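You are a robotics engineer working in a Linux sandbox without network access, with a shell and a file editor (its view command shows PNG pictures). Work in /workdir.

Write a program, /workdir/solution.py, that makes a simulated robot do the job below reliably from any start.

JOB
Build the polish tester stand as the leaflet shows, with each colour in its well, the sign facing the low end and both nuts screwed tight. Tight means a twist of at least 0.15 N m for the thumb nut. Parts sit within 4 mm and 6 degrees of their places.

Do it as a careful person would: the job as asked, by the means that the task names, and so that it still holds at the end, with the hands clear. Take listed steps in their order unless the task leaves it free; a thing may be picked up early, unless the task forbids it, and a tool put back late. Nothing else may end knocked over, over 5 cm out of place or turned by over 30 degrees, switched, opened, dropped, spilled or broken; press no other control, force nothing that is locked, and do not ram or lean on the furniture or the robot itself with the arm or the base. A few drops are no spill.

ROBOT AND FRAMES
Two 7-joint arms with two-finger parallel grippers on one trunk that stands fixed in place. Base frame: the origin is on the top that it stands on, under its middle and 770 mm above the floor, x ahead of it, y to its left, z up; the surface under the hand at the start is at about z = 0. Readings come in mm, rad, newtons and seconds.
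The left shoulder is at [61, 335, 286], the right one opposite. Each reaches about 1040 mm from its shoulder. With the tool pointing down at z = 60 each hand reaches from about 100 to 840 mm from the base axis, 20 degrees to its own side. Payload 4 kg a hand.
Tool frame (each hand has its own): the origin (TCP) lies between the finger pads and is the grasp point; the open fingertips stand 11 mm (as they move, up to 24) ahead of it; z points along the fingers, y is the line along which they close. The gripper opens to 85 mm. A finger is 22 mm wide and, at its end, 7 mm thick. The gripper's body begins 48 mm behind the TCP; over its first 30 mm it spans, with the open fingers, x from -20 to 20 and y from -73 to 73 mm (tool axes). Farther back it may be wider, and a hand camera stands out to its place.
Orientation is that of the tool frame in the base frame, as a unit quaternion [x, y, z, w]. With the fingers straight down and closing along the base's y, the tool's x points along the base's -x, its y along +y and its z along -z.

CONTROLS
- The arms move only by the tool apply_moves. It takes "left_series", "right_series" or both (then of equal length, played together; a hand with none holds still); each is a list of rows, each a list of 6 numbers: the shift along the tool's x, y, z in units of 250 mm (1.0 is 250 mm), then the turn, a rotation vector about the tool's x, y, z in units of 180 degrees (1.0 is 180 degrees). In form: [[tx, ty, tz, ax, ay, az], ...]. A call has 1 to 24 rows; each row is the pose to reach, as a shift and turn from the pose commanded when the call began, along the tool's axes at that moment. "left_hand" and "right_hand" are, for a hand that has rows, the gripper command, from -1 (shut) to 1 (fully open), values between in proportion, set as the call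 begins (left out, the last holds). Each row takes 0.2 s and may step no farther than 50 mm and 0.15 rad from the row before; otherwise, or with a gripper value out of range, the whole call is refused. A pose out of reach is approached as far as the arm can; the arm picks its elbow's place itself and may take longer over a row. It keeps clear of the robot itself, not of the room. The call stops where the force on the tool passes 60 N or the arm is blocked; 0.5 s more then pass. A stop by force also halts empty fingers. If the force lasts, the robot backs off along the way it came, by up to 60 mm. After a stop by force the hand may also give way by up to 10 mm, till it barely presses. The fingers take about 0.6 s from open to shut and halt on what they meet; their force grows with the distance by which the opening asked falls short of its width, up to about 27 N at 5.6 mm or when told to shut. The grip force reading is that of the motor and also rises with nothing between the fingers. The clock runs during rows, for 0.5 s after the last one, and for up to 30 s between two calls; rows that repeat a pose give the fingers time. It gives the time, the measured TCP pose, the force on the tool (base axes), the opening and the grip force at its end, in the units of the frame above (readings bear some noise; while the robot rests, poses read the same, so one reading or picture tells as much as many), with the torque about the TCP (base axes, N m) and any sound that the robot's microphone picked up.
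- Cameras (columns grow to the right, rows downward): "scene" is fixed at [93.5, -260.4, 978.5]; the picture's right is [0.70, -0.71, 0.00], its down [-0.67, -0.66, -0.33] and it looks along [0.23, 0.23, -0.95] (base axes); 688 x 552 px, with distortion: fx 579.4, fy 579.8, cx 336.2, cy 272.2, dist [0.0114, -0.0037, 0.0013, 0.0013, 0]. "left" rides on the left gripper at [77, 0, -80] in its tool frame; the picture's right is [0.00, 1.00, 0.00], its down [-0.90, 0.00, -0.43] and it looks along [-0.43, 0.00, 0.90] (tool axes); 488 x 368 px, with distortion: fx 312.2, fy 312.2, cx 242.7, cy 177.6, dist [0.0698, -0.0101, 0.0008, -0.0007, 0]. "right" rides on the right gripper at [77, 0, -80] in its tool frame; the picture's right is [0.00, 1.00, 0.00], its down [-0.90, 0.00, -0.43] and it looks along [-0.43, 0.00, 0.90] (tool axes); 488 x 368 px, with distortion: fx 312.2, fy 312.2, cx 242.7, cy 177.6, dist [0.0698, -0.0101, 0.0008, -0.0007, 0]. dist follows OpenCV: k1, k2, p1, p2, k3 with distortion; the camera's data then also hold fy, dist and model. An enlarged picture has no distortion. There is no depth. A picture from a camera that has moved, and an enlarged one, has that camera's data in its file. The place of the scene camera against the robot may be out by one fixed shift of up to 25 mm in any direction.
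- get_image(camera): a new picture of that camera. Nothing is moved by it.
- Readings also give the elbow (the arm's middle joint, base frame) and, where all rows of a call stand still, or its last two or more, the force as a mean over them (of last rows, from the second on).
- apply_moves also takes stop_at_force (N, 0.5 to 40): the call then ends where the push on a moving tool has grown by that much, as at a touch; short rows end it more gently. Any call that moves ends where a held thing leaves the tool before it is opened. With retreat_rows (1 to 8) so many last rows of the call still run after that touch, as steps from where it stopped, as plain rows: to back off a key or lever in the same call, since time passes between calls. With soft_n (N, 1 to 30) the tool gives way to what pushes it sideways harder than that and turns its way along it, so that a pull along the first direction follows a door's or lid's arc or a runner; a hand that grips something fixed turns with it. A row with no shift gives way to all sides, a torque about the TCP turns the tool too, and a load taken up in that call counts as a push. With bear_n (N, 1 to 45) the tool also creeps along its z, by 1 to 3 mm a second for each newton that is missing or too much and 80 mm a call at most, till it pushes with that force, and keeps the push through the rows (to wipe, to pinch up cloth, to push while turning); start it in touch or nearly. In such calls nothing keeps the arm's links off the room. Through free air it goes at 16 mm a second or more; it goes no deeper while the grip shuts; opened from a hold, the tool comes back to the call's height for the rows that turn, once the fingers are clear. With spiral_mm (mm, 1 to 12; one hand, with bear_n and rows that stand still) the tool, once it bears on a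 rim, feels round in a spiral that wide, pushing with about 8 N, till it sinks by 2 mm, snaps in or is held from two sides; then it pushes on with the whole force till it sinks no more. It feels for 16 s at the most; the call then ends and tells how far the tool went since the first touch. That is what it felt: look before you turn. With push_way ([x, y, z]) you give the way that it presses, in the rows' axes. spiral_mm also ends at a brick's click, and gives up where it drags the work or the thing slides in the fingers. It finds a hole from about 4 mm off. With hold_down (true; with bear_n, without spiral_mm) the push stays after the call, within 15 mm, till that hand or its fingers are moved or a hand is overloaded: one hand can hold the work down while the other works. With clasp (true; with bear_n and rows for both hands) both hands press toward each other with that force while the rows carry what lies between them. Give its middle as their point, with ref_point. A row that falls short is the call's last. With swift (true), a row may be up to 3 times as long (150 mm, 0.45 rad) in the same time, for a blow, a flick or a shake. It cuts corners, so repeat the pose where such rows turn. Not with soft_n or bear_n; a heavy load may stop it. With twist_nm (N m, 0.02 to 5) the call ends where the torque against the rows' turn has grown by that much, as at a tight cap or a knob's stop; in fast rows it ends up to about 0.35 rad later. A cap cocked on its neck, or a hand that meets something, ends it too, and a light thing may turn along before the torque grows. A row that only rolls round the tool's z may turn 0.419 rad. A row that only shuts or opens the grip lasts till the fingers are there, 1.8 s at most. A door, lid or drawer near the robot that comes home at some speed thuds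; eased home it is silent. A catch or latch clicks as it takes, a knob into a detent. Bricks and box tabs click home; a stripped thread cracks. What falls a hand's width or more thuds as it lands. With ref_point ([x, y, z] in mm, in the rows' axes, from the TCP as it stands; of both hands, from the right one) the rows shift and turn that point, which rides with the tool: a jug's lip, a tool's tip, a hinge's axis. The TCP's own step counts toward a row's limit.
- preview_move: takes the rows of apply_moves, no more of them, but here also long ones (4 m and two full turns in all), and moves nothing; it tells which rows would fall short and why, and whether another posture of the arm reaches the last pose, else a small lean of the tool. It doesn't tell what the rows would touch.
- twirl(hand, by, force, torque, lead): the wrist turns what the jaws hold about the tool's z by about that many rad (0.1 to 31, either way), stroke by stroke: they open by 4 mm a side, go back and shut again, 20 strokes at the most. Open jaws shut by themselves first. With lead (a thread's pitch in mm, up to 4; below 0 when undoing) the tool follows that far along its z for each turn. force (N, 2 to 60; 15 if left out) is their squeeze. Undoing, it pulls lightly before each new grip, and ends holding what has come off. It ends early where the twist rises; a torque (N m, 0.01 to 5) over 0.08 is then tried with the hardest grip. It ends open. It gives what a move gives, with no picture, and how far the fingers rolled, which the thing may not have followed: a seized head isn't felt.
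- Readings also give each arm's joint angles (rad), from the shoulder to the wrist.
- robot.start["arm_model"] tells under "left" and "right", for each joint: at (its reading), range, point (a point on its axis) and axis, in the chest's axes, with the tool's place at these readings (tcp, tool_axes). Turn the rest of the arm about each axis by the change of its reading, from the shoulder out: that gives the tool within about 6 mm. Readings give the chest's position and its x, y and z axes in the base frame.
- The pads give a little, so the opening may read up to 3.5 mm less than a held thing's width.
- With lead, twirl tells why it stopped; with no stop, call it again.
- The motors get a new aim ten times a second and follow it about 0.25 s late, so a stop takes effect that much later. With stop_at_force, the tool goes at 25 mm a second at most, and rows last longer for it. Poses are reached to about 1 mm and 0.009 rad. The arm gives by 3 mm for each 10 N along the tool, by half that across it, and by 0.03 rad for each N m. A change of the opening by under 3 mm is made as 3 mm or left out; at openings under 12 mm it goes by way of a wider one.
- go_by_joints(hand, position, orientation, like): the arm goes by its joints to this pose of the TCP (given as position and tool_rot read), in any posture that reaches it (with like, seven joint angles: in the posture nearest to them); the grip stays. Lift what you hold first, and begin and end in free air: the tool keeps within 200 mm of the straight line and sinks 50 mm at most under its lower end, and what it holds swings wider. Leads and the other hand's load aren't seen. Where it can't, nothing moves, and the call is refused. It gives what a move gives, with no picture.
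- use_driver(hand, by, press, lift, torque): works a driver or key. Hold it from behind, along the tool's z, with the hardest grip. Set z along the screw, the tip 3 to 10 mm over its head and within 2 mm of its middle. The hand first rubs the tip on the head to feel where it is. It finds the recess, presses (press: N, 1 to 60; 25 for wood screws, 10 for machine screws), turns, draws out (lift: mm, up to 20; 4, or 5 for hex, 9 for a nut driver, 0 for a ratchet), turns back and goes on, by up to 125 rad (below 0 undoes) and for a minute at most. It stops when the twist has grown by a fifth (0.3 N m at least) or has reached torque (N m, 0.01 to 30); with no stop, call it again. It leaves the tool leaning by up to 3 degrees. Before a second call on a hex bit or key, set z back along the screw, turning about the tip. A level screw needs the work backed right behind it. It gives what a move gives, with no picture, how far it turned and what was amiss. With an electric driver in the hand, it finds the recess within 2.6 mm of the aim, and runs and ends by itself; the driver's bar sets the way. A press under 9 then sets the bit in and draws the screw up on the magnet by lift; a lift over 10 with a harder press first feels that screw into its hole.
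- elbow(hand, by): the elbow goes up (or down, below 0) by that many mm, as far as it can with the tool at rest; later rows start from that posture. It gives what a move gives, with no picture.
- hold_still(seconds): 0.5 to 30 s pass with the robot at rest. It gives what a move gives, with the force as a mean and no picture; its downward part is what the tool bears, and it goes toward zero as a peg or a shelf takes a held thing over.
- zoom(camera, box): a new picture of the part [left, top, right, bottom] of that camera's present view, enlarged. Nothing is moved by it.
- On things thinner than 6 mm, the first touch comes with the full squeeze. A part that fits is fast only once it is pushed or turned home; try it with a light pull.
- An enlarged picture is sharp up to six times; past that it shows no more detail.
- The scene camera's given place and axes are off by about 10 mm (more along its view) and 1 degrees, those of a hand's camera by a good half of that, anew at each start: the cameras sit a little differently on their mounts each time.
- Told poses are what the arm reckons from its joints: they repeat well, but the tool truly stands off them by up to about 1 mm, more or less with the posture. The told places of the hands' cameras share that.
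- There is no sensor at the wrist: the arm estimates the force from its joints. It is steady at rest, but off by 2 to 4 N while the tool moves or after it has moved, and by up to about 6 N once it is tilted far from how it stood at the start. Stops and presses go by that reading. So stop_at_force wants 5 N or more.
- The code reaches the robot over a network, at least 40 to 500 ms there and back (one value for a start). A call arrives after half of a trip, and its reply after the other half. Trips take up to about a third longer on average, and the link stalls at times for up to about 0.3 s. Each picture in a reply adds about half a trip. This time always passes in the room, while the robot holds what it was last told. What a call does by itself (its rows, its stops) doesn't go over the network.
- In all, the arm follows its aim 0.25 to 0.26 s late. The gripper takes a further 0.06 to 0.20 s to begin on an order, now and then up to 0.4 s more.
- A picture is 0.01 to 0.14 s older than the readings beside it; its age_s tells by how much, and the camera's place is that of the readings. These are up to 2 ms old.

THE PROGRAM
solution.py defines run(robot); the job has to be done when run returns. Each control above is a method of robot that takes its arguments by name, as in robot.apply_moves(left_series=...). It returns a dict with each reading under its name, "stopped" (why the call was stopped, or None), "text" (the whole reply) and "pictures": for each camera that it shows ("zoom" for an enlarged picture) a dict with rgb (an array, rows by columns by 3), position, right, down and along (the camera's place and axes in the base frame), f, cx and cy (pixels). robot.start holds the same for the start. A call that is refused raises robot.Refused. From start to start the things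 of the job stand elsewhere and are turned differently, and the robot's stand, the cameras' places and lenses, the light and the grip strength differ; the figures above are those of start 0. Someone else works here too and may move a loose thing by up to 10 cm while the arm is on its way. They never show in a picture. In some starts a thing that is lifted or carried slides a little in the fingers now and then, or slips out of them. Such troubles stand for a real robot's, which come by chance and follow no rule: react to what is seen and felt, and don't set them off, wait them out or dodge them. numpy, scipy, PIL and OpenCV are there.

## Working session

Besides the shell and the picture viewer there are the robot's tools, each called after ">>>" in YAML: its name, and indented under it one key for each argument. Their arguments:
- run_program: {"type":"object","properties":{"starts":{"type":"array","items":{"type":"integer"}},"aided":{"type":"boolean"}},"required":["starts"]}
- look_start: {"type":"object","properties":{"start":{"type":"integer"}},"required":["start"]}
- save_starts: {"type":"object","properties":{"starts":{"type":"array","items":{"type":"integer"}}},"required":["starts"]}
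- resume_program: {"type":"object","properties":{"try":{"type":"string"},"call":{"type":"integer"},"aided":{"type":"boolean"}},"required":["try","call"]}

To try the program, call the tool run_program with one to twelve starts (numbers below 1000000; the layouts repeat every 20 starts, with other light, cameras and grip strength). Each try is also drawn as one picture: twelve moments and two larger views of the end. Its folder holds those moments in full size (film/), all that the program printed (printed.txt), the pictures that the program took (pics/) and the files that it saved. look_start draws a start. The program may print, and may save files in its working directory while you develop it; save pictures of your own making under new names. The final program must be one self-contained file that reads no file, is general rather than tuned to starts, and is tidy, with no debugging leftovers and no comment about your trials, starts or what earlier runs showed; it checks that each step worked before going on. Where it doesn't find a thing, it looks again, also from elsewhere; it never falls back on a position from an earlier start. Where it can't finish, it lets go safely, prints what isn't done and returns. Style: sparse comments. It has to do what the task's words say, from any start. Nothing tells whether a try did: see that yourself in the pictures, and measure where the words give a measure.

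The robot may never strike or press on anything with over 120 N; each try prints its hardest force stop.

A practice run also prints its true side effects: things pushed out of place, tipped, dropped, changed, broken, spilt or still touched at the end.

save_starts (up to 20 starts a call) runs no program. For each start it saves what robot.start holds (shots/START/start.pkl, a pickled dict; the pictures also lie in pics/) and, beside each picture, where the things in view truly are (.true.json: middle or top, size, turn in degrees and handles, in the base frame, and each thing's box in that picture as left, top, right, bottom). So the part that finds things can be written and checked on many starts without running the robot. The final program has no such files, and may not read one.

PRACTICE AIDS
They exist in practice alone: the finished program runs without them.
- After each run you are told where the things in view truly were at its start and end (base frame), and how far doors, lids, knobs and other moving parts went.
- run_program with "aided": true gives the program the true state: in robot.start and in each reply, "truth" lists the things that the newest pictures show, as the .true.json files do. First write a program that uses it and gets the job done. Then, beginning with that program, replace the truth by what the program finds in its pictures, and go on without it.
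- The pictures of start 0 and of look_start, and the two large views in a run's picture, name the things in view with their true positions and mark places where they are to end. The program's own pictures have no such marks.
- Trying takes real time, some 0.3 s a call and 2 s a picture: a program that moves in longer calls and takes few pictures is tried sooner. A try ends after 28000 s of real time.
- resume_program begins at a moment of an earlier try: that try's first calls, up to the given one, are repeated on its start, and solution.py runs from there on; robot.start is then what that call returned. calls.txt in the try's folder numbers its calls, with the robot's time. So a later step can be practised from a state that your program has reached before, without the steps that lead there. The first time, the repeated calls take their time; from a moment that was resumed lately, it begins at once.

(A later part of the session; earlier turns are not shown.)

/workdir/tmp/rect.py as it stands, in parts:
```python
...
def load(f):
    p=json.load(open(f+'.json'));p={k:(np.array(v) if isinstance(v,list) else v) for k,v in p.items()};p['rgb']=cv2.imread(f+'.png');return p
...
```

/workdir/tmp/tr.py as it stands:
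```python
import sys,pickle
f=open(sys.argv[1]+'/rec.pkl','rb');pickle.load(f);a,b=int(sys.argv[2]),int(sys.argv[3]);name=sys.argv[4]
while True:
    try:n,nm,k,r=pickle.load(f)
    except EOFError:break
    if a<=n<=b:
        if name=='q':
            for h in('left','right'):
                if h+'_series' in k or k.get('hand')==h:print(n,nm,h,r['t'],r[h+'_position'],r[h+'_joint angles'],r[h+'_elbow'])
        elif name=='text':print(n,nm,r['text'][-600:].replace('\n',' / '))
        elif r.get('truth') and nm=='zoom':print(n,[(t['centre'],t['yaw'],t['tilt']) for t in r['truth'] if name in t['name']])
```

```bash
cd /workdir && awk -F'[][ ]' '$2>=448 && $2<=520' runs/020_start113/log.txt | cut -c1-250; echo; awk -F'[][ ]' '$2>=72 && $2<=125' runs/020_start104/log.txt | cut -c1-250
```

```text
[449 788s] stand 0.78 (0.7 0.4 0.5 | 0.3 -0.1 -0.1) s[-0.2  0.1] s[-0.  0.] t[0. 0.] t[-0.1  0.2]
[450 788s] line_up True 0.68 [ 0.2 -1.2  0.7] ['0.00', '0.69', '0.76', '0.00']
[450 788s] refit nut 0.80 (0.7 0.2 -1.4 | -0.3 0.0 -0.0) ['0.81', '0.90'] ['0.99', '0.71']
[450 788s] checkpoint 13
[450 788s] ===== nut
[450 788s] plan nut left w25 (0.0 0.0 30.0 | 0.0 180.0 0.0) tilts [0. 0.] True 1.55
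[451 792s] park right [ 152.2 -267.9  336.1] ()
[453 795s] plan nut left w25 (0.0 0.0 30.0 | 0.0 180.0 0.0) tilts [1. 0.] True 1.57
[455 803s] park right [  -8.  -148.1  482.9] None
[457 807s] study 0.83 (-3.2 -0.8 20.4 | 0.7 179.3 0.9) [ 287.3 -344.3   10.7] -1.00
[457 807s] SETBACK <run_path>.Setback: it lies otherwise than it seemed
[458 810s] plan nut left w25 (17.7 0.0 -6.7 | 68.9 -0.0 -166.3) tilts [45. 45.] False 11.82
[460 816s] plan nut left w25 (17.7 0.0 -6.7 | 68.9 -0.0 -166.3) tilts [46. 45.] False 12.16
[462 822s] study 0.80 (-0.2 1.2 -0.1 | -0.5 -0.0 -0.4) [ 287.5 -344.5    8.7] -1.00
[464 826s] feel False to go 0.7 F [-1.1 -2.4 -1. ]  q3 -0.09
[465 827s] grip 0 -> 23.9
[466 829s] apply_moves stopped in row 3 (left hand): the held thing left the tool; the commanded pose is now the measured one
[466 829s] forget nut
[467 830s] grip 40 -> 40.0
[467 830s] SETBACK <run_path>.Slip: it slipped out of the fingers
[470 842s] park left [182.6 293.8 292.7] ()
[478 855s] locate nut (array([ 319.8, -320.2,    9.8]), '1.00')
[478 855s] rediscover nut (array([ 319.8, -319.8,   10.2]), '(319.6 -318.9 0.5 | 5.6 1.5 0.1)') 10 s
[478 855s] plan nut right w25 (0.0 0.0 36.0 | 180.0 -0.0 0.0) tilts [6. 0.] True 2.37
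[480 869s] plan nut right w25 (5.7 0.0 32.3 | 178.5 0.0 -23.5) tilts [13. 15.] False 4.57
[481 875s] go_by_joints 
[483 878s] study 0.85 (-0.1 -0.5 1.2 | 1.9 0.0 0.0) [ 319.5 -320.6   10.6] 0.99
[485 882s] feel False to go 0.4 F [ 0.3 -0.8 -0.1]  q3 -0.01
[486 883s] grip 0 -> 26.0
[488 888s] go_by_joints 
[489 891s] park left [229.5 499.3 386.2] ()
[494 901s] load 0.74 (-1.3 -1.1 0.0 | 0.1 0.4 0.1)
[496 906s] feel True to go 4.7 F [ 0.3 -1.   0.7]  q3 0.43
[497 907s] grip 40 -> 39.7
[499 909s] plan nut right w25 (0.0 0.0 30.0 | 0.0 180.0 0.0) tilts [1. 0.] True 0.76
[502 917s] plan nut right w25 (0.0 0.0 30.0 | 0.0 180.0 0.0) tilts [1. 0.] True 0.77
[505 925s] study 0.87 (-1.8 -0.1 1.2 | -0.1 0.1 0.0) [308.3 230.2  18.6] 1.00
[507 929s] feel False to go 0.3 F [-1.5  0.  -0.5]  q3 0.48
[508 930s] grip 0 -> 26.0
[511 936s] stand 0.68 (-0.6 -0.3 0.0 | 0.1 -0.2 0.1) s[ 0. -0.] s[-0.   0.1] t[0.1 0.2] t[0.5 0.4]
[513 938s] stand 0.65 (-0.5 -0.1 0.5 | -0.0 0.1 0.0) s[0. 0.] s[-0.3  0. ] t[-0.   0.1] t[0.5 0.3]
[514 938s] line_up True 0.66 [-0.2 -0.6  0. ] ['0.85', '0.80', '0.67', '0.00']
[514 938s] load 0.75 (0.8 1.1 -0.7 | 0.2 0.2 0.0)
[514 938s]    part vs seat (-0.4 0.2 45.7 | 0.3 0.4 -0.0)
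[515 941s] feel False to go 0.6 F [ 1.3 -0.2  0.7] (0.5 0.1 14.6 | 0.1 -0.2 0.0) q3 0.30
[516 943s] feel True to go 12.6 F [-1.   0.   0.7] (-0.6 -0.1 9.5 | 0.1 -0.1 -0.0) q3 0.30
[518 951s] wiggle False 2 [-0.1 -0.2  0.1] [0.5 1.5 5.5]
[519 951s] stand 0.80 (0.1 -0.3 0.5 | -0.2 -0.0 -0.1) s[ 0. -0.] s[-0.1  0.3] t[-0.  0.] t[0.5 0.3]
[520 951s] line_up True 0.65 [0.1 0.2 1.3] ['0.84', '0.89', '0.86', '0.00']
[520 951s] load 0.75 (0.5 1.3 -0.3 | 0.4 0.3 0.0)
[520 951s]    part vs seat (-2.5 -0.3 9.6 | 0.3 0.1 0.0)

[72 156s] lead-in stopped in row 17 (right hand): the force on the tool changed by as much as was asked; the commanded pose now lies on the row's line, as far along as the tool got [ 0.3 -0.9 -1.1]
[73 159s] feel True to go 2.8 F [-0.9  1.1  0.8] (0.9 0.3 -0.5 | 0.3 -0.3 0.0) q3 0.65
[74 159s] stand 0.85 (0.2 -0.3 0.2 | 0.1 -0.0 -0.0) s[-0. -0.]
[75 159s] line_up True 0.79 [ 0.2  0.2 -1. ] ['0.82', '0.77']
[75 159s] load 0.64 (1.2 -0.4 0.7 | 0.4 -0.5 -0.3)
[75 159s]    part vs seat (0.4 -0.4 0.2 | 0.0 -0.2 0.0)
[76 162s] grip 24 -> 24.1
[78 163s] stand 0.77 (0.0 0.4 -0.1 | -0.1 -0.0 0.0) s[-0.3  0.2]
[79 163s] line_up True 0.77 [ 0.7 -0.  -0.6] ['0.78', '0.77']
[79 163s] refit side 0.59 (0.1 -0.4 0.1 | -0.2 -0.1 -0.1) ['0.45', '0.81'] ['0.95', '0.93']
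[79 163s] checkpoint 2
[79 163s] ===== brace
[79 163s] plan brace right w8 (-2.8 0.0 32.4 | 0.0 165.0 0.0) tilts [15. 15.] True 1.58
[80 170s] park left [140.7  59.  270.4] ()
[82 174s] plan brace right w8 (-2.8 0.0 32.4 | 0.0 165.0 0.0) tilts [15. 15.] True 1.57
[84 177s] study 0.77 (-3.0 0.5 1.3 | 0.2 -0.4 0.1) [392.7 134.6  26. ] 1.00
[86 181s] feel False to go 0.4 F [-1.8 -1.1  0.7]  q3 0.41
[87 182s] grip 0 -> 8.1
[90 188s] stand 0.74 (-1.2 -0.3 0.1 | 0.1 0.0 0.1) s[0. 0.] s[ 0.3 -0.2]
[92 190s] stand 0.77 (0.4 0.6 -0.4 | -0.2 0.1 -0.1) s[0.4 0.1] s[ 0.3 -0.4]
[93 190s] line_up True 0.75 [-0.   1.3 -0.2] ['0.71', '0.80', '0.74']
[93 190s] load 0.63 (3.0 -0.1 -0.6 | 0.7 0.8 -0.1)
[93 190s]    part vs seat (2.4 -0.2 72.2 | 0.7 0.8 0.3)
[94 194s] SETBACK <run_path>.Setback: it doesn't go in from this grip
[97 205s] park left [333.7 156.6 282.1] ()
[101 212s] load 0.64 (3.6 -0.4 -1.3 | 0.5 0.3 -0.1)
[103 217s] feel True to go 4.6 F [0.5 1.4 0.1]  q3 0.41
[104 218s] grip 22 -> 22.0
[106 220s] plan brace left w8 (-2.8 0.0 32.4 | 0.0 165.0 0.0) tilts [15. 15.] True 1.54
[108 228s] park right [ 346.  -404.6  274.8] ()
[110 231s] plan brace left w8 (-2.8 0.0 32.4 | 0.0 165.0 0.0) tilts [15. 15.] True 1.41
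[111 234s] park right [ 274.7 -397.5  274.8] [ 0.3 -1.  -0. ]
[113 238s] study 0.98 (-0.2 0.1 0.4 | -0.1 -0.3 0.2) [ 150.5 -129.6   17.6] 1.00
[115 241s] feel False to go 0.8 F [ 0.  -0.2  0.5]  q3 -0.61
[116 242s] grip 0 -> 8.1
[119 249s] stand 0.84 (0.6 -1.0 0.3 | 0.2 -0.0 0.1) s[-0.  0.] s[ 0.1 -0.2]
[121 252s] stand 0.82 (0.4 0.4 -0.3 | -0.2 -0.0 -0.1) s[0.1 0.4] s[ 0.1 -0.3]
[122 252s] line_up True 0.61 [0.5 0.2 0.8] ['0.55', '0.64', '0.62']
[122 252s] load 0.79 (-0.6 -0.5 0.2 | -0.7 -0.1 0.1)
[122 252s]    part vs seat (-0.9 -1.8 72.8 | -0.6 -0.0 0.4)
[123 255s] feel False to go 0.7 F [-1.6 -0.5  2.7] (-0.5 -0.1 39.5 | 0.0 -0.0 0.5) q3 -0.32
[124 257s] feel True to go 30.1 F [ 1.2 -0.4 -0.9] (-0.3 0.5 27.1 | 0.2 -0.0 0.4) q3 -0.32
[125 262s] wiggle True 1 [-0.2 -0.8 -2.9] [ 0.4 -0.3  1.1]
```

```bash
cd /workdir && cat > tmp/t70.py <<'E'
import sys,pickle,numpy as np
np.set_printoptions(precision=1,suppress=True,linewidth=200)
from scipy.spatial.transform import Rotation as R
f=open(sys.argv[1]+'/rec.pkl','rb');pickle.load(f);a,b=int(sys.argv[2]),int(sys.argv[3]);prev=None
while True:
    try:n,name,k,r=pickle.load(f)
    except EOFError:break
    if name=='apply_moves':
        h='left' if 'left_series' in k else 'right'
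        if a<=n<=b:
            S=np.array(k[h+'_series']);Rm=R.from_quat(prev[h+'_tool_rot']).as_matrix()
            print(n,h,len(S),'t',r['t'],'from',prev[h+'_position'],'to',r[h+'_position'],'stopped',r['stopped'])
            P=np.array(prev[h+'_position'])+S[:,:3]*250@Rm.T
            print('   rows',*[p.round() for p in P])
            print('   ',[l for l in r['text'].split('\n') if not l.startswith(('left_','right_','t:','chest'))])
    if 'left_position' in r:prev=r
E
python3 tmp/t70.py runs/020_start113 333 341; grep -l "out of reach" runs/*/log.txt
```

```text
333 left 3 t 559.7 from [279.0, -231.9, 37.7] to [279.4, -231.9, 68.2] stopped None
   rows [ 279. -232.   53.] [ 279. -232.   68.] [ 279. -232.   68.]
    ["left joints allow a turn about the tool's z of: [4.014, -3.142]"]
334 left 14 t 561.6 from [279.4, -231.9, 68.2] to [279.7, -232.3, 275.0] stopped None
   rows [ 280. -232.   89.] [ 280. -232.  132.] [ 280. -232.  175.] [ 280. -232.  217.] [ 280. -232.  260.] [ 280. -232.  281.] [ 281. -217.  281.] [ 283. -186.  281.] [ 283. -153.  281.] [ 280. -118.  281.] [274. -82. 281.] [266. -44. 281.] [261. -25. 281.] [261. -25. 281.]
    ['left hand out of reach, approached as far as the arm can: row 6 (row 6: the arm would meet the other arm; short by 7.0 mm and 0.0 rad)', "left joints allow a turn about the tool's z of: [3.84, -2.269]"]
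335 left 9 t 563.4 from [279.7, -232.3, 275.0] to [345.2, -276.0, 273.3] stopped None
   rows [ 295. -242.  275.] [ 326. -262.  274.] [ 354. -283.  274.] [ 379. -304.  273.] [ 402. -326.  273.] [ 421. -348.  273.] [ 437. -367.  268.] [ 437. -367.  228.] [ 436. -367.  208.]
    ['left hand out of reach, approached as far as the arm can: row 3 (row 3: joint 4 at its end (1 is at the shoulder); short by 11.0 mm and 0.035 rad)', "left joints allow a turn about the tool's z of: [3.665, -2.443]"]
337 right 9 t 570.1 from [438.6, -383.9, 392.1] to [559.4, -270.1, 514.4] stopped None
   rows [ 439. -384.  392.] [ 450. -374.  402.] [ 474. -355.  422.] [ 496. -336.  442.] [ 517. -316.  462.] [ 536. -298.  483.] [ 553. -280.  503.] [ 561. -271.  513.] [ 561. -271.  513.]
    ["right joints allow a turn about the tool's z of: [3.142, -3.142]"]
338 left 14 t 570.9 from [345.3, -275.7, 273.2] to [346.8, -275.6, 274.1] stopped None
   rows [ 358. -280.  283.] [ 383. -288.  301.] [ 408. -297.  320.] [ 420. -301.  329.] [ 419. -294.  334.] [ 412. -277.  337.] [ 402. -256.  337.] [ 386. -230.  337.] [ 366. -200.  337.] [ 342. -166.  337.] [ 315. -132.  336.] [288. -98. 336.] [274. -81. 336.] [274. -81. 336.]
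    ['left hand out of reach, approached as far as the arm can: row 1 (row 1: joint 4 at its end (1 is at the shoulder); short by 15.0 mm and 0.035 rad)', "left joints allow a turn about the tool's z of: [3.665, -2.443]"]
339 left 11 t 571.8 from [346.8, -275.6, 274.1] to [350.0, -275.1, 272.8] stopped None
   rows [ 367. -278.  274.] [ 406. -282.  273.] [ 445. -287.  273.] [ 483. -293.  272.] [ 517. -300.  272.] [ 546. -306.  271.] [ 570. -313.  271.] [ 589. -320.  270.] [ 602. -327.  265.] [ 584. -339.  247.] [ 570. -346.  235.]
    ['left hand out of reach, approached as far as the arm can: row 1 (row 1: joint 4 at its end (1 is at the shoulder); short by 17.0 mm and 0.035 rad)', "left joints allow a turn about the tool's z of: [3.665, -2.443]"]
340 left 13 t 572.6 from [350.0, -275.1, 272.8] to [351.5, -275.5, 274.5] stopped None
   rows [ 364. -280.  282.] [ 390. -290.  301.] [ 388. -274.  309.] [ 385. -266.  309.] [ 377. -247.  309.] [ 366. -225.  309.] [ 353. -200.  308.] [ 338. -172.  308.] [ 320. -142.  308.] [ 299. -109.  308.] [277. -75. 308.] [265. -57. 308.] [265. -57. 308.]
    ['left hand out of reach, approached as far as the arm can: row 1 (row 1: joint 4 at its end (1 is at the shoulder); short by 16.0 mm and 0.052 rad)', "left joints allow a turn about the tool's z of: [3.665, -2.269]"]
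341 left 11 t 573.4 from [351.5, -275.5, 274.5] to [354.2, -275.0, 274.5] stopped None
   rows [ 372. -277.  274.] [ 411. -280.  274.] [ 448. -284.  274.] [ 482. -288.  273.] [ 513. -292.  273.] [ 541. -297.  273.] [ 564. -302.  272.] [ 584. -307.  272.] [ 604. -314.  269.] [ 590. -333.  248.] [ 576. -342.  237.]
    ['left hand out of reach, approached as far as the arm can: row 1 (row 1: joint 4 at its end (1 is at the shoulder); short by 17.0 mm and 0.052 rad)', "left joints allow a turn about the tool's z of: [3.665, -2.269]"]
runs/006_start0/log.txt
runs/007_start21/log.txt
runs/007_start23/log.txt
runs/007_start24/log.txt
runs/007_start28/log.txt
runs/007_start30/log.txt
runs/007_start33/log.txt
runs/007_start38/log.txt
runs/008_start0/log.txt
runs/008_start10/log.txt
runs/008_start7/log.txt
runs/008_start8/log.txt
runs/011_start12/log.txt
runs/011_start2/log.txt
runs/011_start8/log.txt
runs/014_start60/log.txt
runs/015_start61/log.txt
runs/020_start105/log.txt
runs/020_start113/log.txt
```

```bash
cd /workdir && grep -H "out of reach" runs/011*/log.txt runs/014*/log.txt runs/015*/log.txt runs/020_start105/log.txt | cut -c1-280; cat tmp/fake.py | head -80
```

```text
runs/011_start12/log.txt:[110 178s] SETBACK <run_path>.Setback: the right arm stopped: out of reach
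runs/011_start2/log.txt:[67 140s] apply_moves right hand out of reach, approached as far as the arm can: row 22 (row 22: joint 1, 7 at its end (1 is at the shoulder); short by 9.0 mm and 0.052 rad)
runs/011_start2/log.txt:[67 140s] SETBACK <run_path>.Setback: the right arm stopped: out of reach
runs/011_start2/log.txt:[68 141s] apply_moves right hand out of reach, approached as far as the arm can: row 2 (row 2: joint 1, 7 at its end (1 is at the shoulder); short by 9.0 mm and 0.052 rad)
runs/011_start2/log.txt:[68 141s] SETBACK <run_path>.Setback: the right arm stopped: out of reach
runs/011_start2/log.txt:[69 142s] apply_moves right hand out of reach, approached as far as the arm can: row 2 (row 2: joint 1, 7 at its end (1 is at the shoulder); short by 9.0 mm and 0.052 rad)
runs/011_start2/log.txt:[69 142s] SETBACK <run_path>.Setback: the right arm stopped: out of reach
runs/011_start2/log.txt:[70 144s] apply_moves right hand out of reach, approached as far as the arm can: row 2 (row 2: joint 1, 7 at its end (1 is at the shoulder); short by 9.0 mm and 0.052 rad)
runs/011_start2/log.txt:[70 144s] SETBACK <run_path>.Setback: the right arm stopped: out of reach
runs/011_start8/log.txt:[61 114s] SETBACK <run_path>.Setback: the right arm stopped: out of reach
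runs/014_start60/log.txt:[351 598s] apply_moves left hand out of reach, approached as far as the arm can: row 10 (row 10: the arm would meet the other arm; short by 6.0 mm and 0.087 rad)
runs/014_start60/log.txt:[361 624s] apply_moves left hand out of reach, approached as far as the arm can: row 10 (row 10: the arm would meet the other arm; short by 15.0 mm and 0.227 rad)
runs/014_start60/log.txt:[362 632s] apply_moves left hand out of reach, approached as far as the arm can: row 18 (row 18: the arm would meet the robot's body; short by 8.0 mm and 0.052 rad)
runs/014_start60/log.txt:[364 638s] apply_moves left hand out of reach, approached as far as the arm can: row 1 (row 1: the arm would meet the robot's body; short by 27.0 mm and 0.052 rad)
runs/014_start60/log.txt:[365 639s] apply_moves left hand out of reach, approached as far as the arm can: row 1 (row 1: the arm would meet the robot's body; short by 34.0 mm and 0.07 rad)
runs/014_start60/log.txt:[366 640s] apply_moves left hand out of reach, approached as far as the arm can: row 1 (row 1: the arm would meet the robot's body; short by 34.0 mm and 0.07 rad)
runs/015_start61/log.txt:[3 24s] apply_moves right hand out of reach, approached as far as the arm can: row 7 (row 7: joint 6, 7 at its end (1 is at the shoulder); short by 16.0 mm and 0.192 rad)
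runs/015_start61/log.txt:[7 51s] apply_moves right hand out of reach, approached as far as the arm can: row 6 (row 6: joint 6, 7 at its end (1 is at the shoulder); short by 3.0 mm and 0.052 rad)
runs/020_start105/log.txt:[627 1210s] apply_moves left hand out of reach, approached as far as the arm can: row 8 (row 8: the arm would meet the other arm; short by 19.0 mm and 0.122 rad)
runs/020_start105/log.txt:[667 1326s] apply_moves right hand out of reach, approached as far as the arm can: row 6 (row 6: the arm would meet the other arm; short by 17.0 mm and 0.087 rad)
# kinematic stand-in: no pictures, truth poses; checks planning, reach and clearances
exec(open('dev.py').read())
import json
def layout(s):
    st=pickle.load(open('shots/%d/start.pkl'%s,'rb'))
    tr=[json.load(open(f)) for f in glob.glob('shots/%d/pics/*.true.json'%s)];tr=[t if isinstance(t,list) else t['things'] for t in tr]
    return st,truth_bodies(tr),([t for l in tr for t in l if t['name']=='leaflet']+[dict(centre=[690,0],yaw=-90)])[0]
class Fake:
    class Refused(Exception):pass
    def __init__(s,st):s.start=st;s.t=0
def sim(s,verbose=False):
    st,TB,L=layout(s);R=Fake(st);job=Job(R);sc=job.scene;log=[];worst={}
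    sc.base.T=[b for b in TB if b.shape is BASE][0].T
    sc.leaflet.T=at(*L['centre'][:2])@rz(rad(L['yaw']))@resting(LEAFLET,rx(rad(55)))
    used=[];sc.bare=np.full((127,67),60,np.float32);sc.bare[:,:8]=0;sc.bare[:,56:]=0
    for p in sc.parts:
        c=[x for x in TB if x.shape is p.shape and x not in used and (p.shape is not BOTTLE or p.colour in x.name)]
        if c:p.T=c[0].T;used.append(c[0]);lo=p.heights[0];p.T=at(z=(8 if lo>4 else 0)-lo)@p.T
        else:log.append('no '+p.name)
    br=sc.of(BRACE)[0];T=br.T if br.T[1,0]<0 else br.T@rz(np.pi);sc.boards[0].T=T@at(0,-34,-8);sc.racks=[Body(RACKS[BRACE],T)]
    S=sorted([p for p in sc.of(SIDE) if p.T is not None],key=lambda p:-p.T[1,3]);sc.boards[1].T=S[0].T@at(-40,-40,-8);sc.racks+=[Body(RACKS[SIDE],p.T) for p in S]
    def play(a,rows,gap=None,**o):
        if 'bear_n' in o:return
        if gap is not None:a.gap=gap if gap>0 else job.w
        R.t+=.7+.2*len(rows)*(1.0 if 'stop_at_force' not in o else 1)
        for T in rows:
            d,w=apart(a.T,T);k=3 if o.get('swift') else 1
            if (d>50*k or w>.15*k) and not (d<.01 and w<.419):log.append('step %d %.2f'%(d,w))
            a.T=a.aim=T;j,sl=a.solve(T)
            if abs(j[6]-a.joints[6])>1 and R.t>9:log.append('jump %s %s'%(job.cur,a.hand))
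            a.joints=j;a.elbow=a.limb(T[None])[0,5];a.carry_along()
            if sl<-.03 and R.t>9:worst[job.cur+' reach']=min(worst.get(job.cur+' reach',0),round(sl,2))
            r=room_for(a,[T],a.gap,a.gap,sc.obstacles(a.held,job.part))
            if a.held:r=min(r,clearance(carry(a.held.T,a.held.shape.skin),0,sc.known(a.held))-(0 if 'stop_at_force' not in o else -5))
            if verbose and (r<-2.5 or sl<-.03):
                who=[b.name or [k for k,v in globals().items() if v is b.shape][:1] for b in sc.obstacles(a.held,job.part) if room_for(a,[T],a.gap,a.gap,[b])<0 or (a.held and clearance(carry(a.held.T,a.held.shape.skin),0,[b])<0)]
                print(job.cur,a.hand,bool(a.held),[f.name for f in __import__('traceback').extract_stack()][-5:-2],T[:3,3].round(),T[:3,2].round(1),'r%.0f s%.2f'%(r,sl),j.round(1),who)
            o2=a.other;sp=a.spacing([T])
            if verbose and sp<-10:print('ARMS',job.cur,a.hand,round(sp),[f.name for f in __import__('traceback').extract_stack()][-7:-2],T[:3,3].round(),o2.T[:3,3].round())
            if sp<0 and R.t>9:worst[job.cur+' arms']=min(worst.get(job.cur+' arms',0),round(sp))
            if r<-2.6:worst[job.cur+' hit']=min(worst.get(job.cur+' hit',0),round(r))
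        if 'twist_nm' in o:return 'twist'
    Arm.play=play;Arm.look=lambda *a,**k:None;Arm.straighten=lambda a:None
    for n,v in dict(update=None,settle=1,study=1,follow_stand=True,fit_stand=1,refit=1,line_up=None).items():setattr(Scene,n,lambda *a,v=v,**k:v)
    Job.seek=lambda *a:1/0;Arm.is_cramped=False;Job.aim=Job.both_views=lambda *a:True;Job.fit_load=lambda *a:1;Job.read_sign=lambda *a:None
    def verify(s,p,v):
        p.T=sc.seat(p)
        if p not in sc.stand:sc.stand.append(p)
        return True
    Scene.verify=verify;Arm.tighten=lambda *a:True;Job.inspect=lambda j:j.circle(sc.base.middle+60*UP,440)
    def choose(p,f,o=job.choose):
        t=time.time();l=o(p,f);job.w=l.width;job.n+=1
        if job.n%2==0:
            a=np.degrees(np.arccos(np.clip(-np.array([(l.start@l.G)[2,2],(l.end@l.G)[2,2]]),-1,1))).round()
            if p.shape is SIDE:log.append('z%d'%l.G[2,3])
            if a.max()>16 or not l.final or time.time()-t>1:log.append('%s:%s w%d %d/%d%s %.1fs'%(p.name[:4],l.arm.hand[0],l.width,*a,'' if l.final else '*',time.time()-t))
        return l
    job.choose=choose;job.n=0;job.parks=0
    def park(*a,o=job.park,**k):job.parks+=1;o(*a,**k)
    job.park=park
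    t0=time.time()
    for p in sc.order:
        job.cur=p.name[:4];job.part=p
        if p.T is None:p.T=sc.base.T@p.slot;sc.stand.append(p);continue
        try:
            for _ in range(9):
                if p not in sc.stand:job.advance(p)
            assert p in sc.stand
        except Exception as e:
            log.append('FAIL %s %r'%(p.name,e));p.T=sc.base.T@p.slot;sc.stand.append(p)
            for a in job.arms:a.held=None
            if verbose:import traceback;traceback.print_exc()
    job.cur='insp';job.inspect();job.finish()
    print(s,'t=%d cpu=%d parks=%d'%(R.t,time.time()-t0,job.parks),' | '.join(log),worst)
if __name__=='__main__':
    for s in map(int,sys.argv[1:]) if sys.argv[1:] else range(20):sim(s,bool(os.environ.get('v')))
```

```bash
cd /workdir && python3 tmp/t70.py runs/015_start61 3 4 | cut -c1-600; python3 tmp/t70.py runs/015_start61 7 9| cut -c1-600; python3 tmp/t70.py runs/014_start60 351 353| cut -c1-600; python3 tmp/t70.py runs/014_start60 361 363| cut -c1-600; python3 tmp/t70.py runs/020_start105 627 628| cut -c1-600;  python3 tmp/t70.py runs/020_start105 667 668| cut -c1-600; python3 tmp/tr.py runs/020_start113 318 330 q
```

```text
3 right 11 t 24.4 from [395.6, -372.7, 319.3] to [364.9, -330.7, 384.0] stopped None
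   rows [ 396. -373.  319.] [ 399. -362.  326.] [ 400. -347.  340.] [ 391. -341.  353.] [ 379. -337.  368.] [ 367. -331.  382.] [ 356. -325.  397.] [ 343. -320.  412.] [ 319. -325.  427.] [ 302. -332.  435.] [ 302. -332.  435.]
    ['right hand out of reach, approached as far as the arm can: row 7 (row 7: joint 6, 7 at its end (1 is at the shoulder); short by 16.0 mm and 0.192 rad)', "right joints allow a turn about the tool's z of: [0.0, -6.283]"]
4 right 11 t 27.4 from [364.9, -330.7, 384.0] to [453.5, -288.0, 315.5] stopped None
   rows [ 370. -322.  380.] [ 380. -310.  371.] [ 390. -300.  364.] [ 399. -296.  357.] [ 408. -294.  350.] [ 417. -294.  344.] [ 425. -293.  337.] [ 434. -292.  331.] [ 442. -291.  325.] [ 450. -289.  318.] [ 454. -288.  315.]
    ["right joints allow a turn about the tool's z of: [1.047, -6.109]"]
7 right 21 t 51.3 from [453.4, -287.8, 315.3] to [412.2, -321.3, 344.3] stopped None
   rows [ 453. -288.  315.] [ 449. -293.  319.] [ 439. -302.  326.] [ 429. -310.  333.] [ 419. -317.  340.] [ 410. -322.  347.] [ 400. -327.  353.] [ 391. -331.  360.] [ 381. -335.  367.] [ 372. -337.  374.] [ 364. -339.  380.] [ 355. -340.  387.] [ 347. -340.  393.] [ 339. -340.  400.] [ 332. -340.  406.] [ 325. -339.  413.] [ 318. -337.  419.] [ 311. -336.  425.] [ 305. -333.  432.] [ 302. -332.  435.] [ 302. -332.  435.]
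    ['right hand out of reach, approached as far as the arm can: row 6 (row 6: joint 6, 7 at its end (1 is at the shoulder); short by 3.0 mm and 0.052 rad)', "right joints allow a turn about the tool's z of: [6.283, 0.0]"]
8 right 24 t 56.8 from [412.2, -321.3, 344.3] to [330.7, -274.2, 248.7] stopped None
   rows [ 411. -320.  343.] [ 409. -317.  340.] [ 406. -313.  337.] [ 403. -310.  333.] [ 401. -307.  330.] [ 398. -304.  327.] [ 395. -302.  324.] [ 392. -299.  320.] [ 389. -296.  316.] [ 386. -294.  313.] [ 382. -291.  309.] [ 379. -289.  305.] [ 376. -287.  301.] [ 372. -285.  297.] [ 368. -283.  293.] [ 365. -281.  288.] [ 361. -280.  284.] [ 357. -278.  279.] [ 353. -277.  275.] [ 349. -276.  270.] [ 345. -275.  265.] [ 340. -274.  260.] [ 336. -274.  254.] [ 332. -274.  249.]
    ["right joints allow a turn about the tool's z of: [4.887, -3.665]"]
351 left 12 t 598.2 from [324.5, -221.3, 295.1] to [194.0, -260.5, 313.6] stopped None
   rows [ 325. -221.  295.] [ 317. -224.  296.] [ 301. -231.  298.] [ 285. -237.  300.] [ 269. -242.  302.] [ 253. -247.  305.] [ 237. -251.  307.] [ 221. -255.  309.] [ 204. -258.  311.] [ 188. -260.  313.] [ 180. -262.  314.] [ 180. -262.  314.]
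    ['left hand out of reach, approached as far as the arm can: row 10 (row 10: the arm would meet the other arm; short by 6.0 mm and 0.087 rad)', "left joints allow a turn about the tool's z of: [0.0, -3.665]"]
352 left 18 t 603.0 from [194.0, -260.5, 313.6] to [231.8, 319.4, 281.1] stopped None
   rows [ 201. -258.  313.] [ 207. -256.  313.] [ 230. -235.  311.] [ 271. -190.  308.] [ 304. -142.  305.] [331. -92. 303.] [349. -40. 300.] [360.  11. 298.] [364.  61. 296.] [361. 109. 294.] [352. 153. 292.] [338. 194. 290.] [320. 231. 288.] [297. 263. 286.] [272. 289. 285.] [245. 310. 283.] [231. 320. 282.] [231. 320. 282.]
    ["left joints allow a turn about the tool's z of: [5.411, -3.316]"]
353 right 24 t 608.6 from [80.8, -130.4, 278.4] to [220.1, -410.0, 374.9] stopped None
   rows [  80. -130.  279.] [  89. -133.  281.] [ 106. -138.  285.] [ 123. -145.  289.] [ 138. -153.  294.] [ 153. -163.  298.] [ 166. -173.  302.] [ 178. -184.  306.] [ 189. -196.  311.] [ 199. -209.  315.] [ 208. -222.  319.] [ 215. -236.  324.] [ 222. -249.  328.] [ 227. -264.  332.] [ 231. -278.  337.] [ 234. -293.  341.] [ 236. -308.  345.] [ 237. -322.  350.] [ 236. -337.  354.] [ 235. -352.  359.] [ 233. -367.  363.] [ 229. -381.  367.] [ 224. -396.  372.] [ 218. -410.  376.]
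    ["right joints allow a turn about the tool's z of: [2.094, -5.934]"]
361 left 12 t 624.4 from [324.6, -220.5, 293.4] to [203.3, -258.0, 309.3] stopped None
   rows [ 325. -220.  292.] [ 317. -223.  293.] [ 301. -230.  295.] [ 285. -236.  298.] [ 269. -241.  300.] [ 253. -246.  302.] [ 237. -250.  305.] [ 221. -254.  307.] [ 205. -257.  309.] [ 189. -260.  312.] [ 181. -262.  313.] [ 181. -262.  313.]
    ['left hand out of reach, approached as far as the arm can: row 10 (row 10: the arm would meet the other arm; short by 15.0 mm and 0.227 rad)', "left joints allow a turn about the tool's z of: [0.0, -3.491]"]
362 left 19 t 632.1 from [203.3, -258.0, 309.3] to [172.0, 318.5, 281.8] stopped None
   rows [ 208. -255.  308.] [ 219. -249.  305.] [ 224. -246.  304.] [ 243. -223.  302.] [ 276. -173.  299.] [ 302. -122.  297.] [321. -69. 294.] [332. -16. 292.] [336.  35. 291.] [332.  85. 289.] [323. 132. 288.] [308. 174. 287.] [289. 213. 286.] [266. 246. 285.] [239. 275. 285.] [211. 298. 284.] [181. 315. 283.] [166. 322. 283.] [166. 322. 283.]
    ["left hand out of reach, approached as far as the arm can: row 18 (row 18: the arm would meet the robot's body; short by 8.0 mm and 0.052 rad)", "left joints allow a turn about the tool's z of: [0.0, -2.094]"]
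363 right 21 t 637.1 from [80.8, -130.6, 278.5] to [391.0, -386.9, 494.9] stopped None
   rows [  80. -131.  279.] [  87. -131.  284.] [ 100. -131.  295.] [ 114. -131.  307.] [ 129. -132.  318.] [ 144. -132.  329.] [ 161. -134.  341.] [ 179. -137.  353.] [ 199. -141.  364.] [ 220. -147.  376.] [ 242. -156.  388.] [ 264. -168.  400.] [ 287. -183.  412.] [ 310. -203.  424.] [ 331. -228.  437.] [ 351. -256.  449.] [ 368. -288.  462.] [ 379. -326.  475.] [ 386. -367.  488.] [ 389. -388.  495.] [ 389. -388.  495.]
    ["right joints allow a turn about the tool's z of: [2.967, -4.887]"]
627 left 10 t 1209.8 from [487.6, 122.8, 376.0] to [252.0, -24.8, 375.9] stopped None
   rows [488. 123. 377.] [468. 101. 377.] [428.  63. 376.] [387.  33. 376.] [346.  10. 376.] [307.  -7. 376.] [269. -20. 376.] [233. -30. 376.] [215. -34. 376.] [215. -34. 376.]
    ['left hand out of reach, approached as far as the arm can: row 8 (row 8: the arm would meet the other arm; short by 19.0 mm and 0.122 rad)', "left joints allow a turn about the tool's z of: [3.316, -0.524]"]
628 left 8 t 1212.1 from [252.0, -24.8, 375.9] to [368.0, 49.0, 367.4] stopped None
   rows [260. -21. 375.] [276. -12. 374.] [293.  -3. 373.] [309.   7. 372.] [326.  17. 370.] [343.  29. 369.] [360.  42. 368.] [369.  49. 367.]
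    ["left joints allow a turn about the tool's z of: [3.665, -3.142]"]
667 right 7 t 1326.4 from [447.7, 294.7, 282.9] to [313.2, 355.5, 285.9] stopped None
   rows [446. 294. 282.] [429. 302. 283.] [393. 319. 284.] [357. 335. 285.] [318. 353. 286.] [298. 362. 287.] [298. 362. 287.]
    ['right hand out of reach, approached as far as the arm can: row 6 (row 6: the arm would meet the other arm; short by 17.0 mm and 0.087 rad)', "right joints allow a turn about the tool's z of: [2.618, -3.665]"]
668 right 5 t 1328.1 from [313.2, 355.5, 285.9] to [405.4, 307.7, 277.0] stopped None
   rows [326. 349. 285.] [350. 337. 282.] [373. 325. 280.] [395. 313. 278.] [406. 307. 276.]
    ["right joints allow a turn about the tool's z of: [2.443, -3.84]"]
319 apply_moves left 531.3 [259.7, 48.3, 210.6] [0.321, 0.293, -0.775, 1.948, 0.236, 0.99, 0.353] [173.9, 299.9, 690.1]
320 apply_moves left 532.6 [259.9, 50.0, 250.4] [0.265, 0.225, -0.798, 1.873, 0.162, 1.107, 0.433] [148.0, 314.1, 697.0]
323 apply_moves left 537.0 [331.7, -199.7, 282.9] [0.749, 0.742, -0.545, 0.962, 0.145, 1.433, -0.382] [270.1, 143.0, 598.0]
325 apply_moves left 541.1 [314.9, 326.4, 280.0] [-0.23, -0.058, 0.026, 2.037, -0.23, 1.234, -1.23] [35.0, 330.1, 705.8]
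326 apply_moves right 546.5 [438.2, -384.0, 392.8] [0.506, 0.379, 1.234, 1.365, -0.501, 1.819, -0.66] [206.1, -260.1, 674.0]
327 apply_moves left 551.9 [280.2, -231.6, 137.5] [0.972, 0.902, -0.503, 1.101, 0.408, 1.237, -0.661] [250.1, 62.1, 549.0]
328 apply_moves left 553.2 [280.6, -232.0, 78.3] [0.977, 0.967, -0.473, 1.166, 0.431, 1.11, -0.681] [258.1, 48.0, 527.0]
330 apply_moves left 555.4 [280.1, -232.1, 67.7] [0.976, 0.984, -0.471, 1.166, 0.429, 1.096, -0.679] [261.0, 44.1, 521.1]
```

```bash
cd /workdir && cat src/a_geom.py src/b_shapes.py
```

```text
from collections import Counter
from contextlib import suppress
from functools import cached_property, lru_cache

import cv2
import numpy as np
from scipy.ndimage import uniform_filter
from scipy.spatial.transform import Rotation
from scipy.stats import qmc

HANDS = ("left", "right")
UP = np.array([0.0, 0.0, 1.0])
rad = np.radians


# ---------------------------------------------------------------- geometry

def unit(v):
    v = np.asarray(v, float)
    return v / (np.linalg.norm(v, axis=-1, keepdims=True) + 1e-12)


def wrap(a):
    return (a + np.pi) % (2 * np.pi) - np.pi


def pose(p=(0, 0, 0), R=np.eye(3)):
    T = np.eye(4)
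    T[:3, :3], T[:3, 3] = R, p
    return T


def turn(w):
    return Rotation.from_rotvec(w).as_matrix()


def turn_of(R):
    return Rotation.from_matrix(R[..., :3, :3]).as_rotvec()


def rx(a):
    return pose(R=turn([a, 0, 0]))


def ry(a):
    return pose(R=turn([0, a, 0]))


def rz(a):
    return pose(R=turn([0, 0, a]))


def at(x=0.0, y=0.0, z=0.0):
    return pose((x, y, z))


def inv(T):
    return pose(-T[:3, :3].T @ T[:3, 3], T[:3, :3].T)


def carry(T, P):
    """Points P (n, 3) taken through one pose or a stack of poses."""
    return np.asarray(P, float) @ np.swapaxes(T[..., :3, :3], -1, -2) + T[..., None, :3, 3]


def place(T, p):
    return T[:3, :3] @ np.asarray(p, float) + T[:3, 3]


def heading(T):
    return np.arctan2(T[1, 0], T[0, 0])


def apart(A, B):
    """Distance (mm) and angle (rad) between two poses."""
    return np.linalg.norm(A[:3, 3] - B[:3, 3]), np.linalg.norm(turn_of(A[:3, :3].T @ B[:3, :3]))


def between(A, B, s):
    w = turn_of(A[:3, :3].T @ B[:3, :3])
    return pose(A[:3, 3] * (1 - s) + B[:3, 3] * s, A[:3, :3] @ turn(w * s))


def swing_to(a, b):
    """The smallest turn, as a rotation vector, that takes direction a to direction b."""
    n = np.cross(a, b)
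    return unit(n) * np.arctan2(np.linalg.norm(n, axis=-1), np.sum(a * b, axis=-1))[..., None]


DOWN = rx(np.pi)


# ---------------------------------------------------------------- shapes (mm, origin under the part)

def box(x0, x1, y0, y1, z0, z1):
    return np.array([[x0, y0, z0], [x1, y1, z1]], float)


def mirrored(*boxes):
    return list(boxes) + [box(-b[1, 0], -b[0, 0], b[0, 1], b[1, 1], b[0, 2], b[1, 2]) for b in boxes]


def box_distance(P, B):
    """Signed distance of points (..., 3) from boxes (m, 2, 3), as (..., m)."""
    d = np.abs(P[..., None, :] - B.mean(1)) - (B[:, 1] - B[:, 0]) / 2
    return np.linalg.norm(np.maximum(d, 0), axis=-1) + np.minimum(d.max(-1), 0)


def ring(n):
    a = np.arange(n) * 2 * np.pi / n
    return np.c_[np.cos(a), np.sin(a), np.zeros(n)]


class Shape:
    """Boxes, solids turned about an upright axis (x, y, [(radius, z), ...]) and round holes (x, y, z, radius, facing)."""

    def __init__(self, boxes=(), turned=(), holes=()):
        self.boxes = np.array(boxes, float).reshape(-1, 2, 3)
        self.turned = [(np.array([x, y, 0.0]), np.array(p, float)) for x, y, p in turned]
        self.holes = holes
        drums = [(c[0], c[1], (a[0] + b[0]) / 2, a[1], b[1]) for c, p in self.turned for a, b in zip(p, p[1:]) if b[1] > a[1]]
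        self.drums = np.array(drums, float).reshape(-1, 5)
        self.hull = np.array([*self.boxes, *(box(x - r, x + r, y - r, y + r, a, b) for x, y, r, a, b in drums)])
        self.lo, self.hi = self.hull[:, 0].min(0), self.hull[:, 1].max(0)
        self.middle, self.radius = (self.lo + self.hi) / 2, np.linalg.norm(self.hi - self.lo) / 2

    def distance(self, P):
        x, y, r, a, b = self.drums.T
        u, v = np.hypot(P[..., :1] - x, P[..., 1:2] - y) - r, np.abs(P[..., 2:] - (a + b) / 2) - (b - a) / 2
        d = np.hypot(np.maximum(u, 0), np.maximum(v, 0)) + np.minimum(np.maximum(u, v), 0)
        return np.concatenate([box_distance(P, self.boxes), d], -1).min(-1)

    @cached_property
    def edges(self):
        """Samples of the edges: place, direction and the normals of the two faces that meet there."""
        out, E = [], np.eye(3)
        for b in self.boxes:
            for k in range(3):
                i, j = (k + 1) % 3, (k + 2) % 3
                n = max(1, int((b[1, k] - b[0, k] - 2) / min(3, (b[1, k] - b[0, k]) / 5 + 0.5)))
                for si, sj in ((0, 0), (0, 1), (1, 0), (1, 1)):
                    P = np.zeros((n, 3))
                    P[:, k] = b[0, k] + 1 + (np.arange(n) + 0.5) / n * (b[1, k] - b[0, k] - 2)
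                    P[:, i], P[:, j] = b[si, i], b[sj, j]
                    u, v = E[i] * (2 * si - 1), E[j] * (2 * sj - 1)
                    free = np.all([self.distance(P + 0.2 * w) > 0 for w in (u + v, u - v, v - u)], 0)
                    out += [(p, E[k], u, v) for p in P[free]]
        for x, y, z, r, facing in self.holes:
            out += [((x, y, z) + r * d, np.cross(UP, d), facing * UP, -d) for d in ring(int(16 + r))]
        for c, profile in self.turned:
            normals = self.profile_normals(profile)
            for (r, z), a, b in zip(profile[1:], normals, normals[1:]):
                out += [(c + r * d + z * UP, np.cross(UP, d), a[0] * d + a[1] * UP, b[0] * d + b[1] * UP) for d in ring(int(12 + 2 * r))]
        return np.array(out)

    @staticmethod
    def profile_normals(profile):
        d = np.diff(profile, axis=0)
        return unit(np.c_[d[:, 1], -d[:, 0]])

    def outline(self, eye):
        """Edge samples that face an eye (in the shape's frame), the flanks of turned solids included."""
        E = self.edges
        facing = np.einsum("nkj,nj->nk", E[:, 2:], unit(eye - E[:, 0]))
        sharp = np.sum(E[:, 2] * E[:, 3], 1) < 0.65
        out = [E[(facing.max(1) > 0.05) & (sharp | (facing.min(1) < 0.05))]]
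        for c, profile in self.turned:
            e = eye - c
            for a, b, n in zip(profile, profile[1:], self.profile_normals(profile)):
                cos = (a[0] * n[0] - (e[2] - a[1]) * n[1]) / (np.hypot(e[0], e[1]) * n[0] + 1e-9)
                if abs(cos) < 0.97 and b[1] - a[1] > 2:
                    k = int(np.linalg.norm(b - a) / 1.5)
                    S = a + (b - a) * ((np.arange(k) + 0.5) / k)[:, None]
                    for sign in (-1, 1):
                        angle = np.arctan2(e[1], e[0]) + sign * np.arccos(cos)
                        d = np.array([np.cos(angle), np.sin(angle), 0])
                        along, normal = unit((b - a)[0] * d + (b - a)[1] * UP), n[0] * d + n[1] * UP
                        out.append(np.array([(c + r * d + z * UP, along, normal, normal) for r, z in S]))
        return np.concatenate(out)

    def hides(self, P, eye, grow=0.0):
        """Whether the shape stands between each point and the eye, all in its own frame."""
        D = eye - P
        D[np.abs(D) < 1e-6] = 1e-6
        hidden = np.zeros(len(P), bool)
        if len(self.boxes):
            a = (self.boxes[:, 0] - grow - P[:, None]) / D[:, None]
            b = (self.boxes[:, 1] + grow - P[:, None]) / D[:, None]
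            near, far = np.minimum(a, b).max(-1), np.maximum(a, b).min(-1)
            hidden |= (np.minimum(far, 1) > np.maximum(near, 0)).any(1)
        for x, y, r, z0, z1 in self.drums:
            Q, DD = P[:, :2] - (x, y), (D[:, :2] ** 2).sum(1)
            mid = -(Q * D[:, :2]).sum(1) / DD
            half = np.sqrt(np.maximum(mid ** 2 - ((Q ** 2).sum(1) - (r + grow) ** 2) / DD, 0))
            a, b = (z0 - grow - P[:, 2]) / D[:, 2], (z1 + grow - P[:, 2]) / D[:, 2]
            hidden |= np.minimum(np.minimum(mid + half, np.maximum(a, b)), 1) > np.maximum(np.maximum(mid - half, np.minimum(a, b)), 0)
        return hidden

    def silhouette(self):
        """Sets of points whose convex hulls together make up the shape."""
        corners = [np.array(np.meshgrid(*b.T)).reshape(3, -1).T for b in self.boxes]
        return corners + [np.r_[(x, y, a) + r * ring(10), (x, y, b) + r * ring(10)] for x, y, r, a, b in self.drums]

    @cached_property
    def skin(self):
        """Points spread just under the surface."""
        P = qmc.Halton(3, scramble=False).random(6000) * (self.hi - self.lo) + self.lo
        depth = -self.distance(P)
        return P[(depth > 1.5) & (depth < 5)][:70]


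SPAN = 74.0          # slots, pegs and studs lie this far to each side of the stand's middle
WELLS, WELL_Z = (-45.0, 0.0, 45.0), 3.0
PEG_Y, STEP_Z = (-43.0, 9.0), (34.0, 68.0)
NOTCH_Y, NOTCH_Z, POST_Y, POST_Z, STUD_Z = 26.0, 40.7, 55.0, 150.0, 169.2
FLOOR_Z, RAIL_Z, BOARD_Z = 14.0, 28.0, 8.0

BASE = Shape([box(-99.3, 99.3, -81.4, 81.4, 0, 13.2)] + mirrored(
    box(59.6, 68.7, -75.8, 75.8, 13, RAIL_Z), box(79.4, 88.4, -75.8, 75.8, 13, RAIL_Z),
    box(68.7, 79.4, -75.8, -67.2, 13, RAIL_Z), box(68.7, 79.4, 67.2, 75.8, 13, RAIL_Z)))
SIDE = Shape(
    [box(-5, 5, -67, -17, 0, STEP_Z[0]), box(-5, 5, -17, 21.6, 0, STEP_Z[1]), box(-5, 5, 21.6, 30.4, 0, NOTCH_Z),
     box(-5, 5, 30.4, 43, 0, STEP_Z[1]), box(-5, 5, 43, 67, 0, POST_Z)],
    [(0, y, [(3.5, z), (3.5, z + 12.2), (2.3, z + 14.4), (0, z + 14.4)]) for y, z in zip(PEG_Y, STEP_Z)]
    + [(0, POST_Y, [(3, POST_Z), (3, STUD_Z - 1), (2, STUD_Z), (0, STUD_Z)])])
BRACE = Shape([box(-88, 88, -4, 4, 8.2, 35), box(-68.3, 68.3, -4, 4, 0, 8.2)] + mirrored(box(79.7, 88, -4, 4, 0, 8.2)))
TRAY = Shape([box(-87, 87, -22, 22, 0, 15)],
             holes=[(x, 0, 15, 16.2, 1) for x in WELLS] + [(x, 0, z, 4, f) for x in (-SPAN, SPAN) for z, f in ((15, 1), (0, -1))])
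SIGN = Shape([box(-87, 87, -11, 11, 0, 8), box(-40.2, 40.2, -4, 4, 8, 56)], holes=[(x, 0, 8, 4, 1) for x in (-SPAN, SPAN)])
BOTTLE = Shape(turned=[(0, 0, [(0, 0), (14.2, 0), (15.5, 1.5), (15.5, 29), (14.8, 32.5), (12.8, 35.8), (9.5, 38), (7, 38.5),
                               (7, 40), (9.2, 40), (8.8, 72), (0, 72)])])
NUT = Shape(turned=[(0, 0, [(0, 0), (7.8, 0), (7.8, 3), (12.6, 6), (12.8, 15), (10.8, 19.5), (0, 19.5)])], holes=[(0, 0, 0, 3.8, -1)])

BOARDS = Shape([box(-100, 100, -140, 140, 0, BOARD_Z)]), Shape([box(-120, 120, -130, 130, 0, BOARD_Z)])
LEAFLET = Shape([box(-210, 210, 0, 320, 0, 6)])
RACKS = {SIDE: Shape(mirrored(box(6, 14, -67, 67, 0, 13))),
         BRACE: Shape(mirrored(box(24, 56, 4.5, 14, 0, 13), box(24, 56, -14, -4.5, 0, 13)))}

HAND = Shape([box(-22, 22, -66, 66, -95, -48), box(55, 100, -22, 22, -108, -66), box(-66, 0, -24, 24, -122, -70)],
             [(0, 0, [(0, -320), (46, -320), (46, -85), (0, -85)])])
LINK = Shape(turned=[(0, 0, [(0, -50), (55, -50), (55, 390), (0, 390)])])
SHOULDER_POST = Shape(turned=[(0, 0, [(0, 0), (52, 0), (52, 350), (0, 350)])])
MAST = Shape([box(-100, 88, -55, 55, 0, 110), box(-300, 15, -20, 20, 0, 1000)])
CLUTTER = Shape([box(-900, 900, 140, 600, 0, 345), box(-900, 900, 235, 600, 0, 620)])     # past a board's edge, at the table's ends
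SHELF = Shape([box(-900, 240, -400, 400, 785, 1100)])
WALL = Shape([box(-900, 900, 0, 300, 0, 1000)])

# The ways a thing can lie on a level top, the usual one first.
UPRIGHT, QUARTER = np.eye(4), np.pi / 2
RESTS = {SIDE: [UPRIGHT, ry(QUARTER), ry(-QUARTER)],
         BRACE: [UPRIGHT, rx(QUARTER)],
         TRAY: [UPRIGHT, rx(QUARTER), rx(np.pi)],
         SIGN: [UPRIGHT, rx(rad(-98)), rx(rad(98))],
         BOTTLE: [UPRIGHT, ry(QUARTER), ry(rad(70)), ry(rad(50))],
         NUT: [UPRIGHT, ry(QUARTER), ry(np.pi)]}
# The ways in which it may be set down to be taken anew.
STANCES = {shape: rests if shape in (SIDE, SIGN) else [UPRIGHT, ry(QUARTER)] for shape, rests in RESTS.items()}
ROUND, PLATES = (BOTTLE, NUT), (BASE, LEAFLET, *BOARDS)


def resting(shape, R):
    """The pose in which the shape, turned by R, rests on z = 0 with its middle over the origin."""
    x, y, _ = place(R, shape.middle)
    return at(-x, -y, -carry(R, shape.edges[:, 0])[:, 2].min()) @ R


def nearest_twin(shape, T, like):
    """Of the poses that look the same as T, the one nearest to another."""
    M = T[:3, :3].T @ like[:3, :3]
    a = np.arctan2(M[1, 0] - M[0, 1], M[0, 0] + M[1, 1])
    return T if shape is SIDE else T @ rz(a if shape in ROUND else np.pi * (abs(a) > QUARTER))


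class Body:
    """A shape at pose T, which is None while its place isn't known. A part's slot is where it belongs in the base's frame."""

    def __init__(self, shape, T=None, colour=None, name=None):
        self.shape, self.T, self.colour, self.name = shape, T, colour, name
        self.slot, self.mates, self.last = UPRIGHT, [], None

    @property
    def middle(self):
        return place(self.T, self.shape.middle)

    @property
    def frame(self):
        """Level axes at the body's middle."""
        return pose(self.middle)

    @property
    def points(self):
        return carry(self.T, self.shape.edges[:, 0])

    @property
    def heights(self):
        z = self.points[:, 2]
        return z.min(), z.max()

    def gap_to(self, P):
        return self.shape.distance(carry(inv(self.T), P)).min()

    def forget(self):
        self.last, self.T = self.middle, None
```

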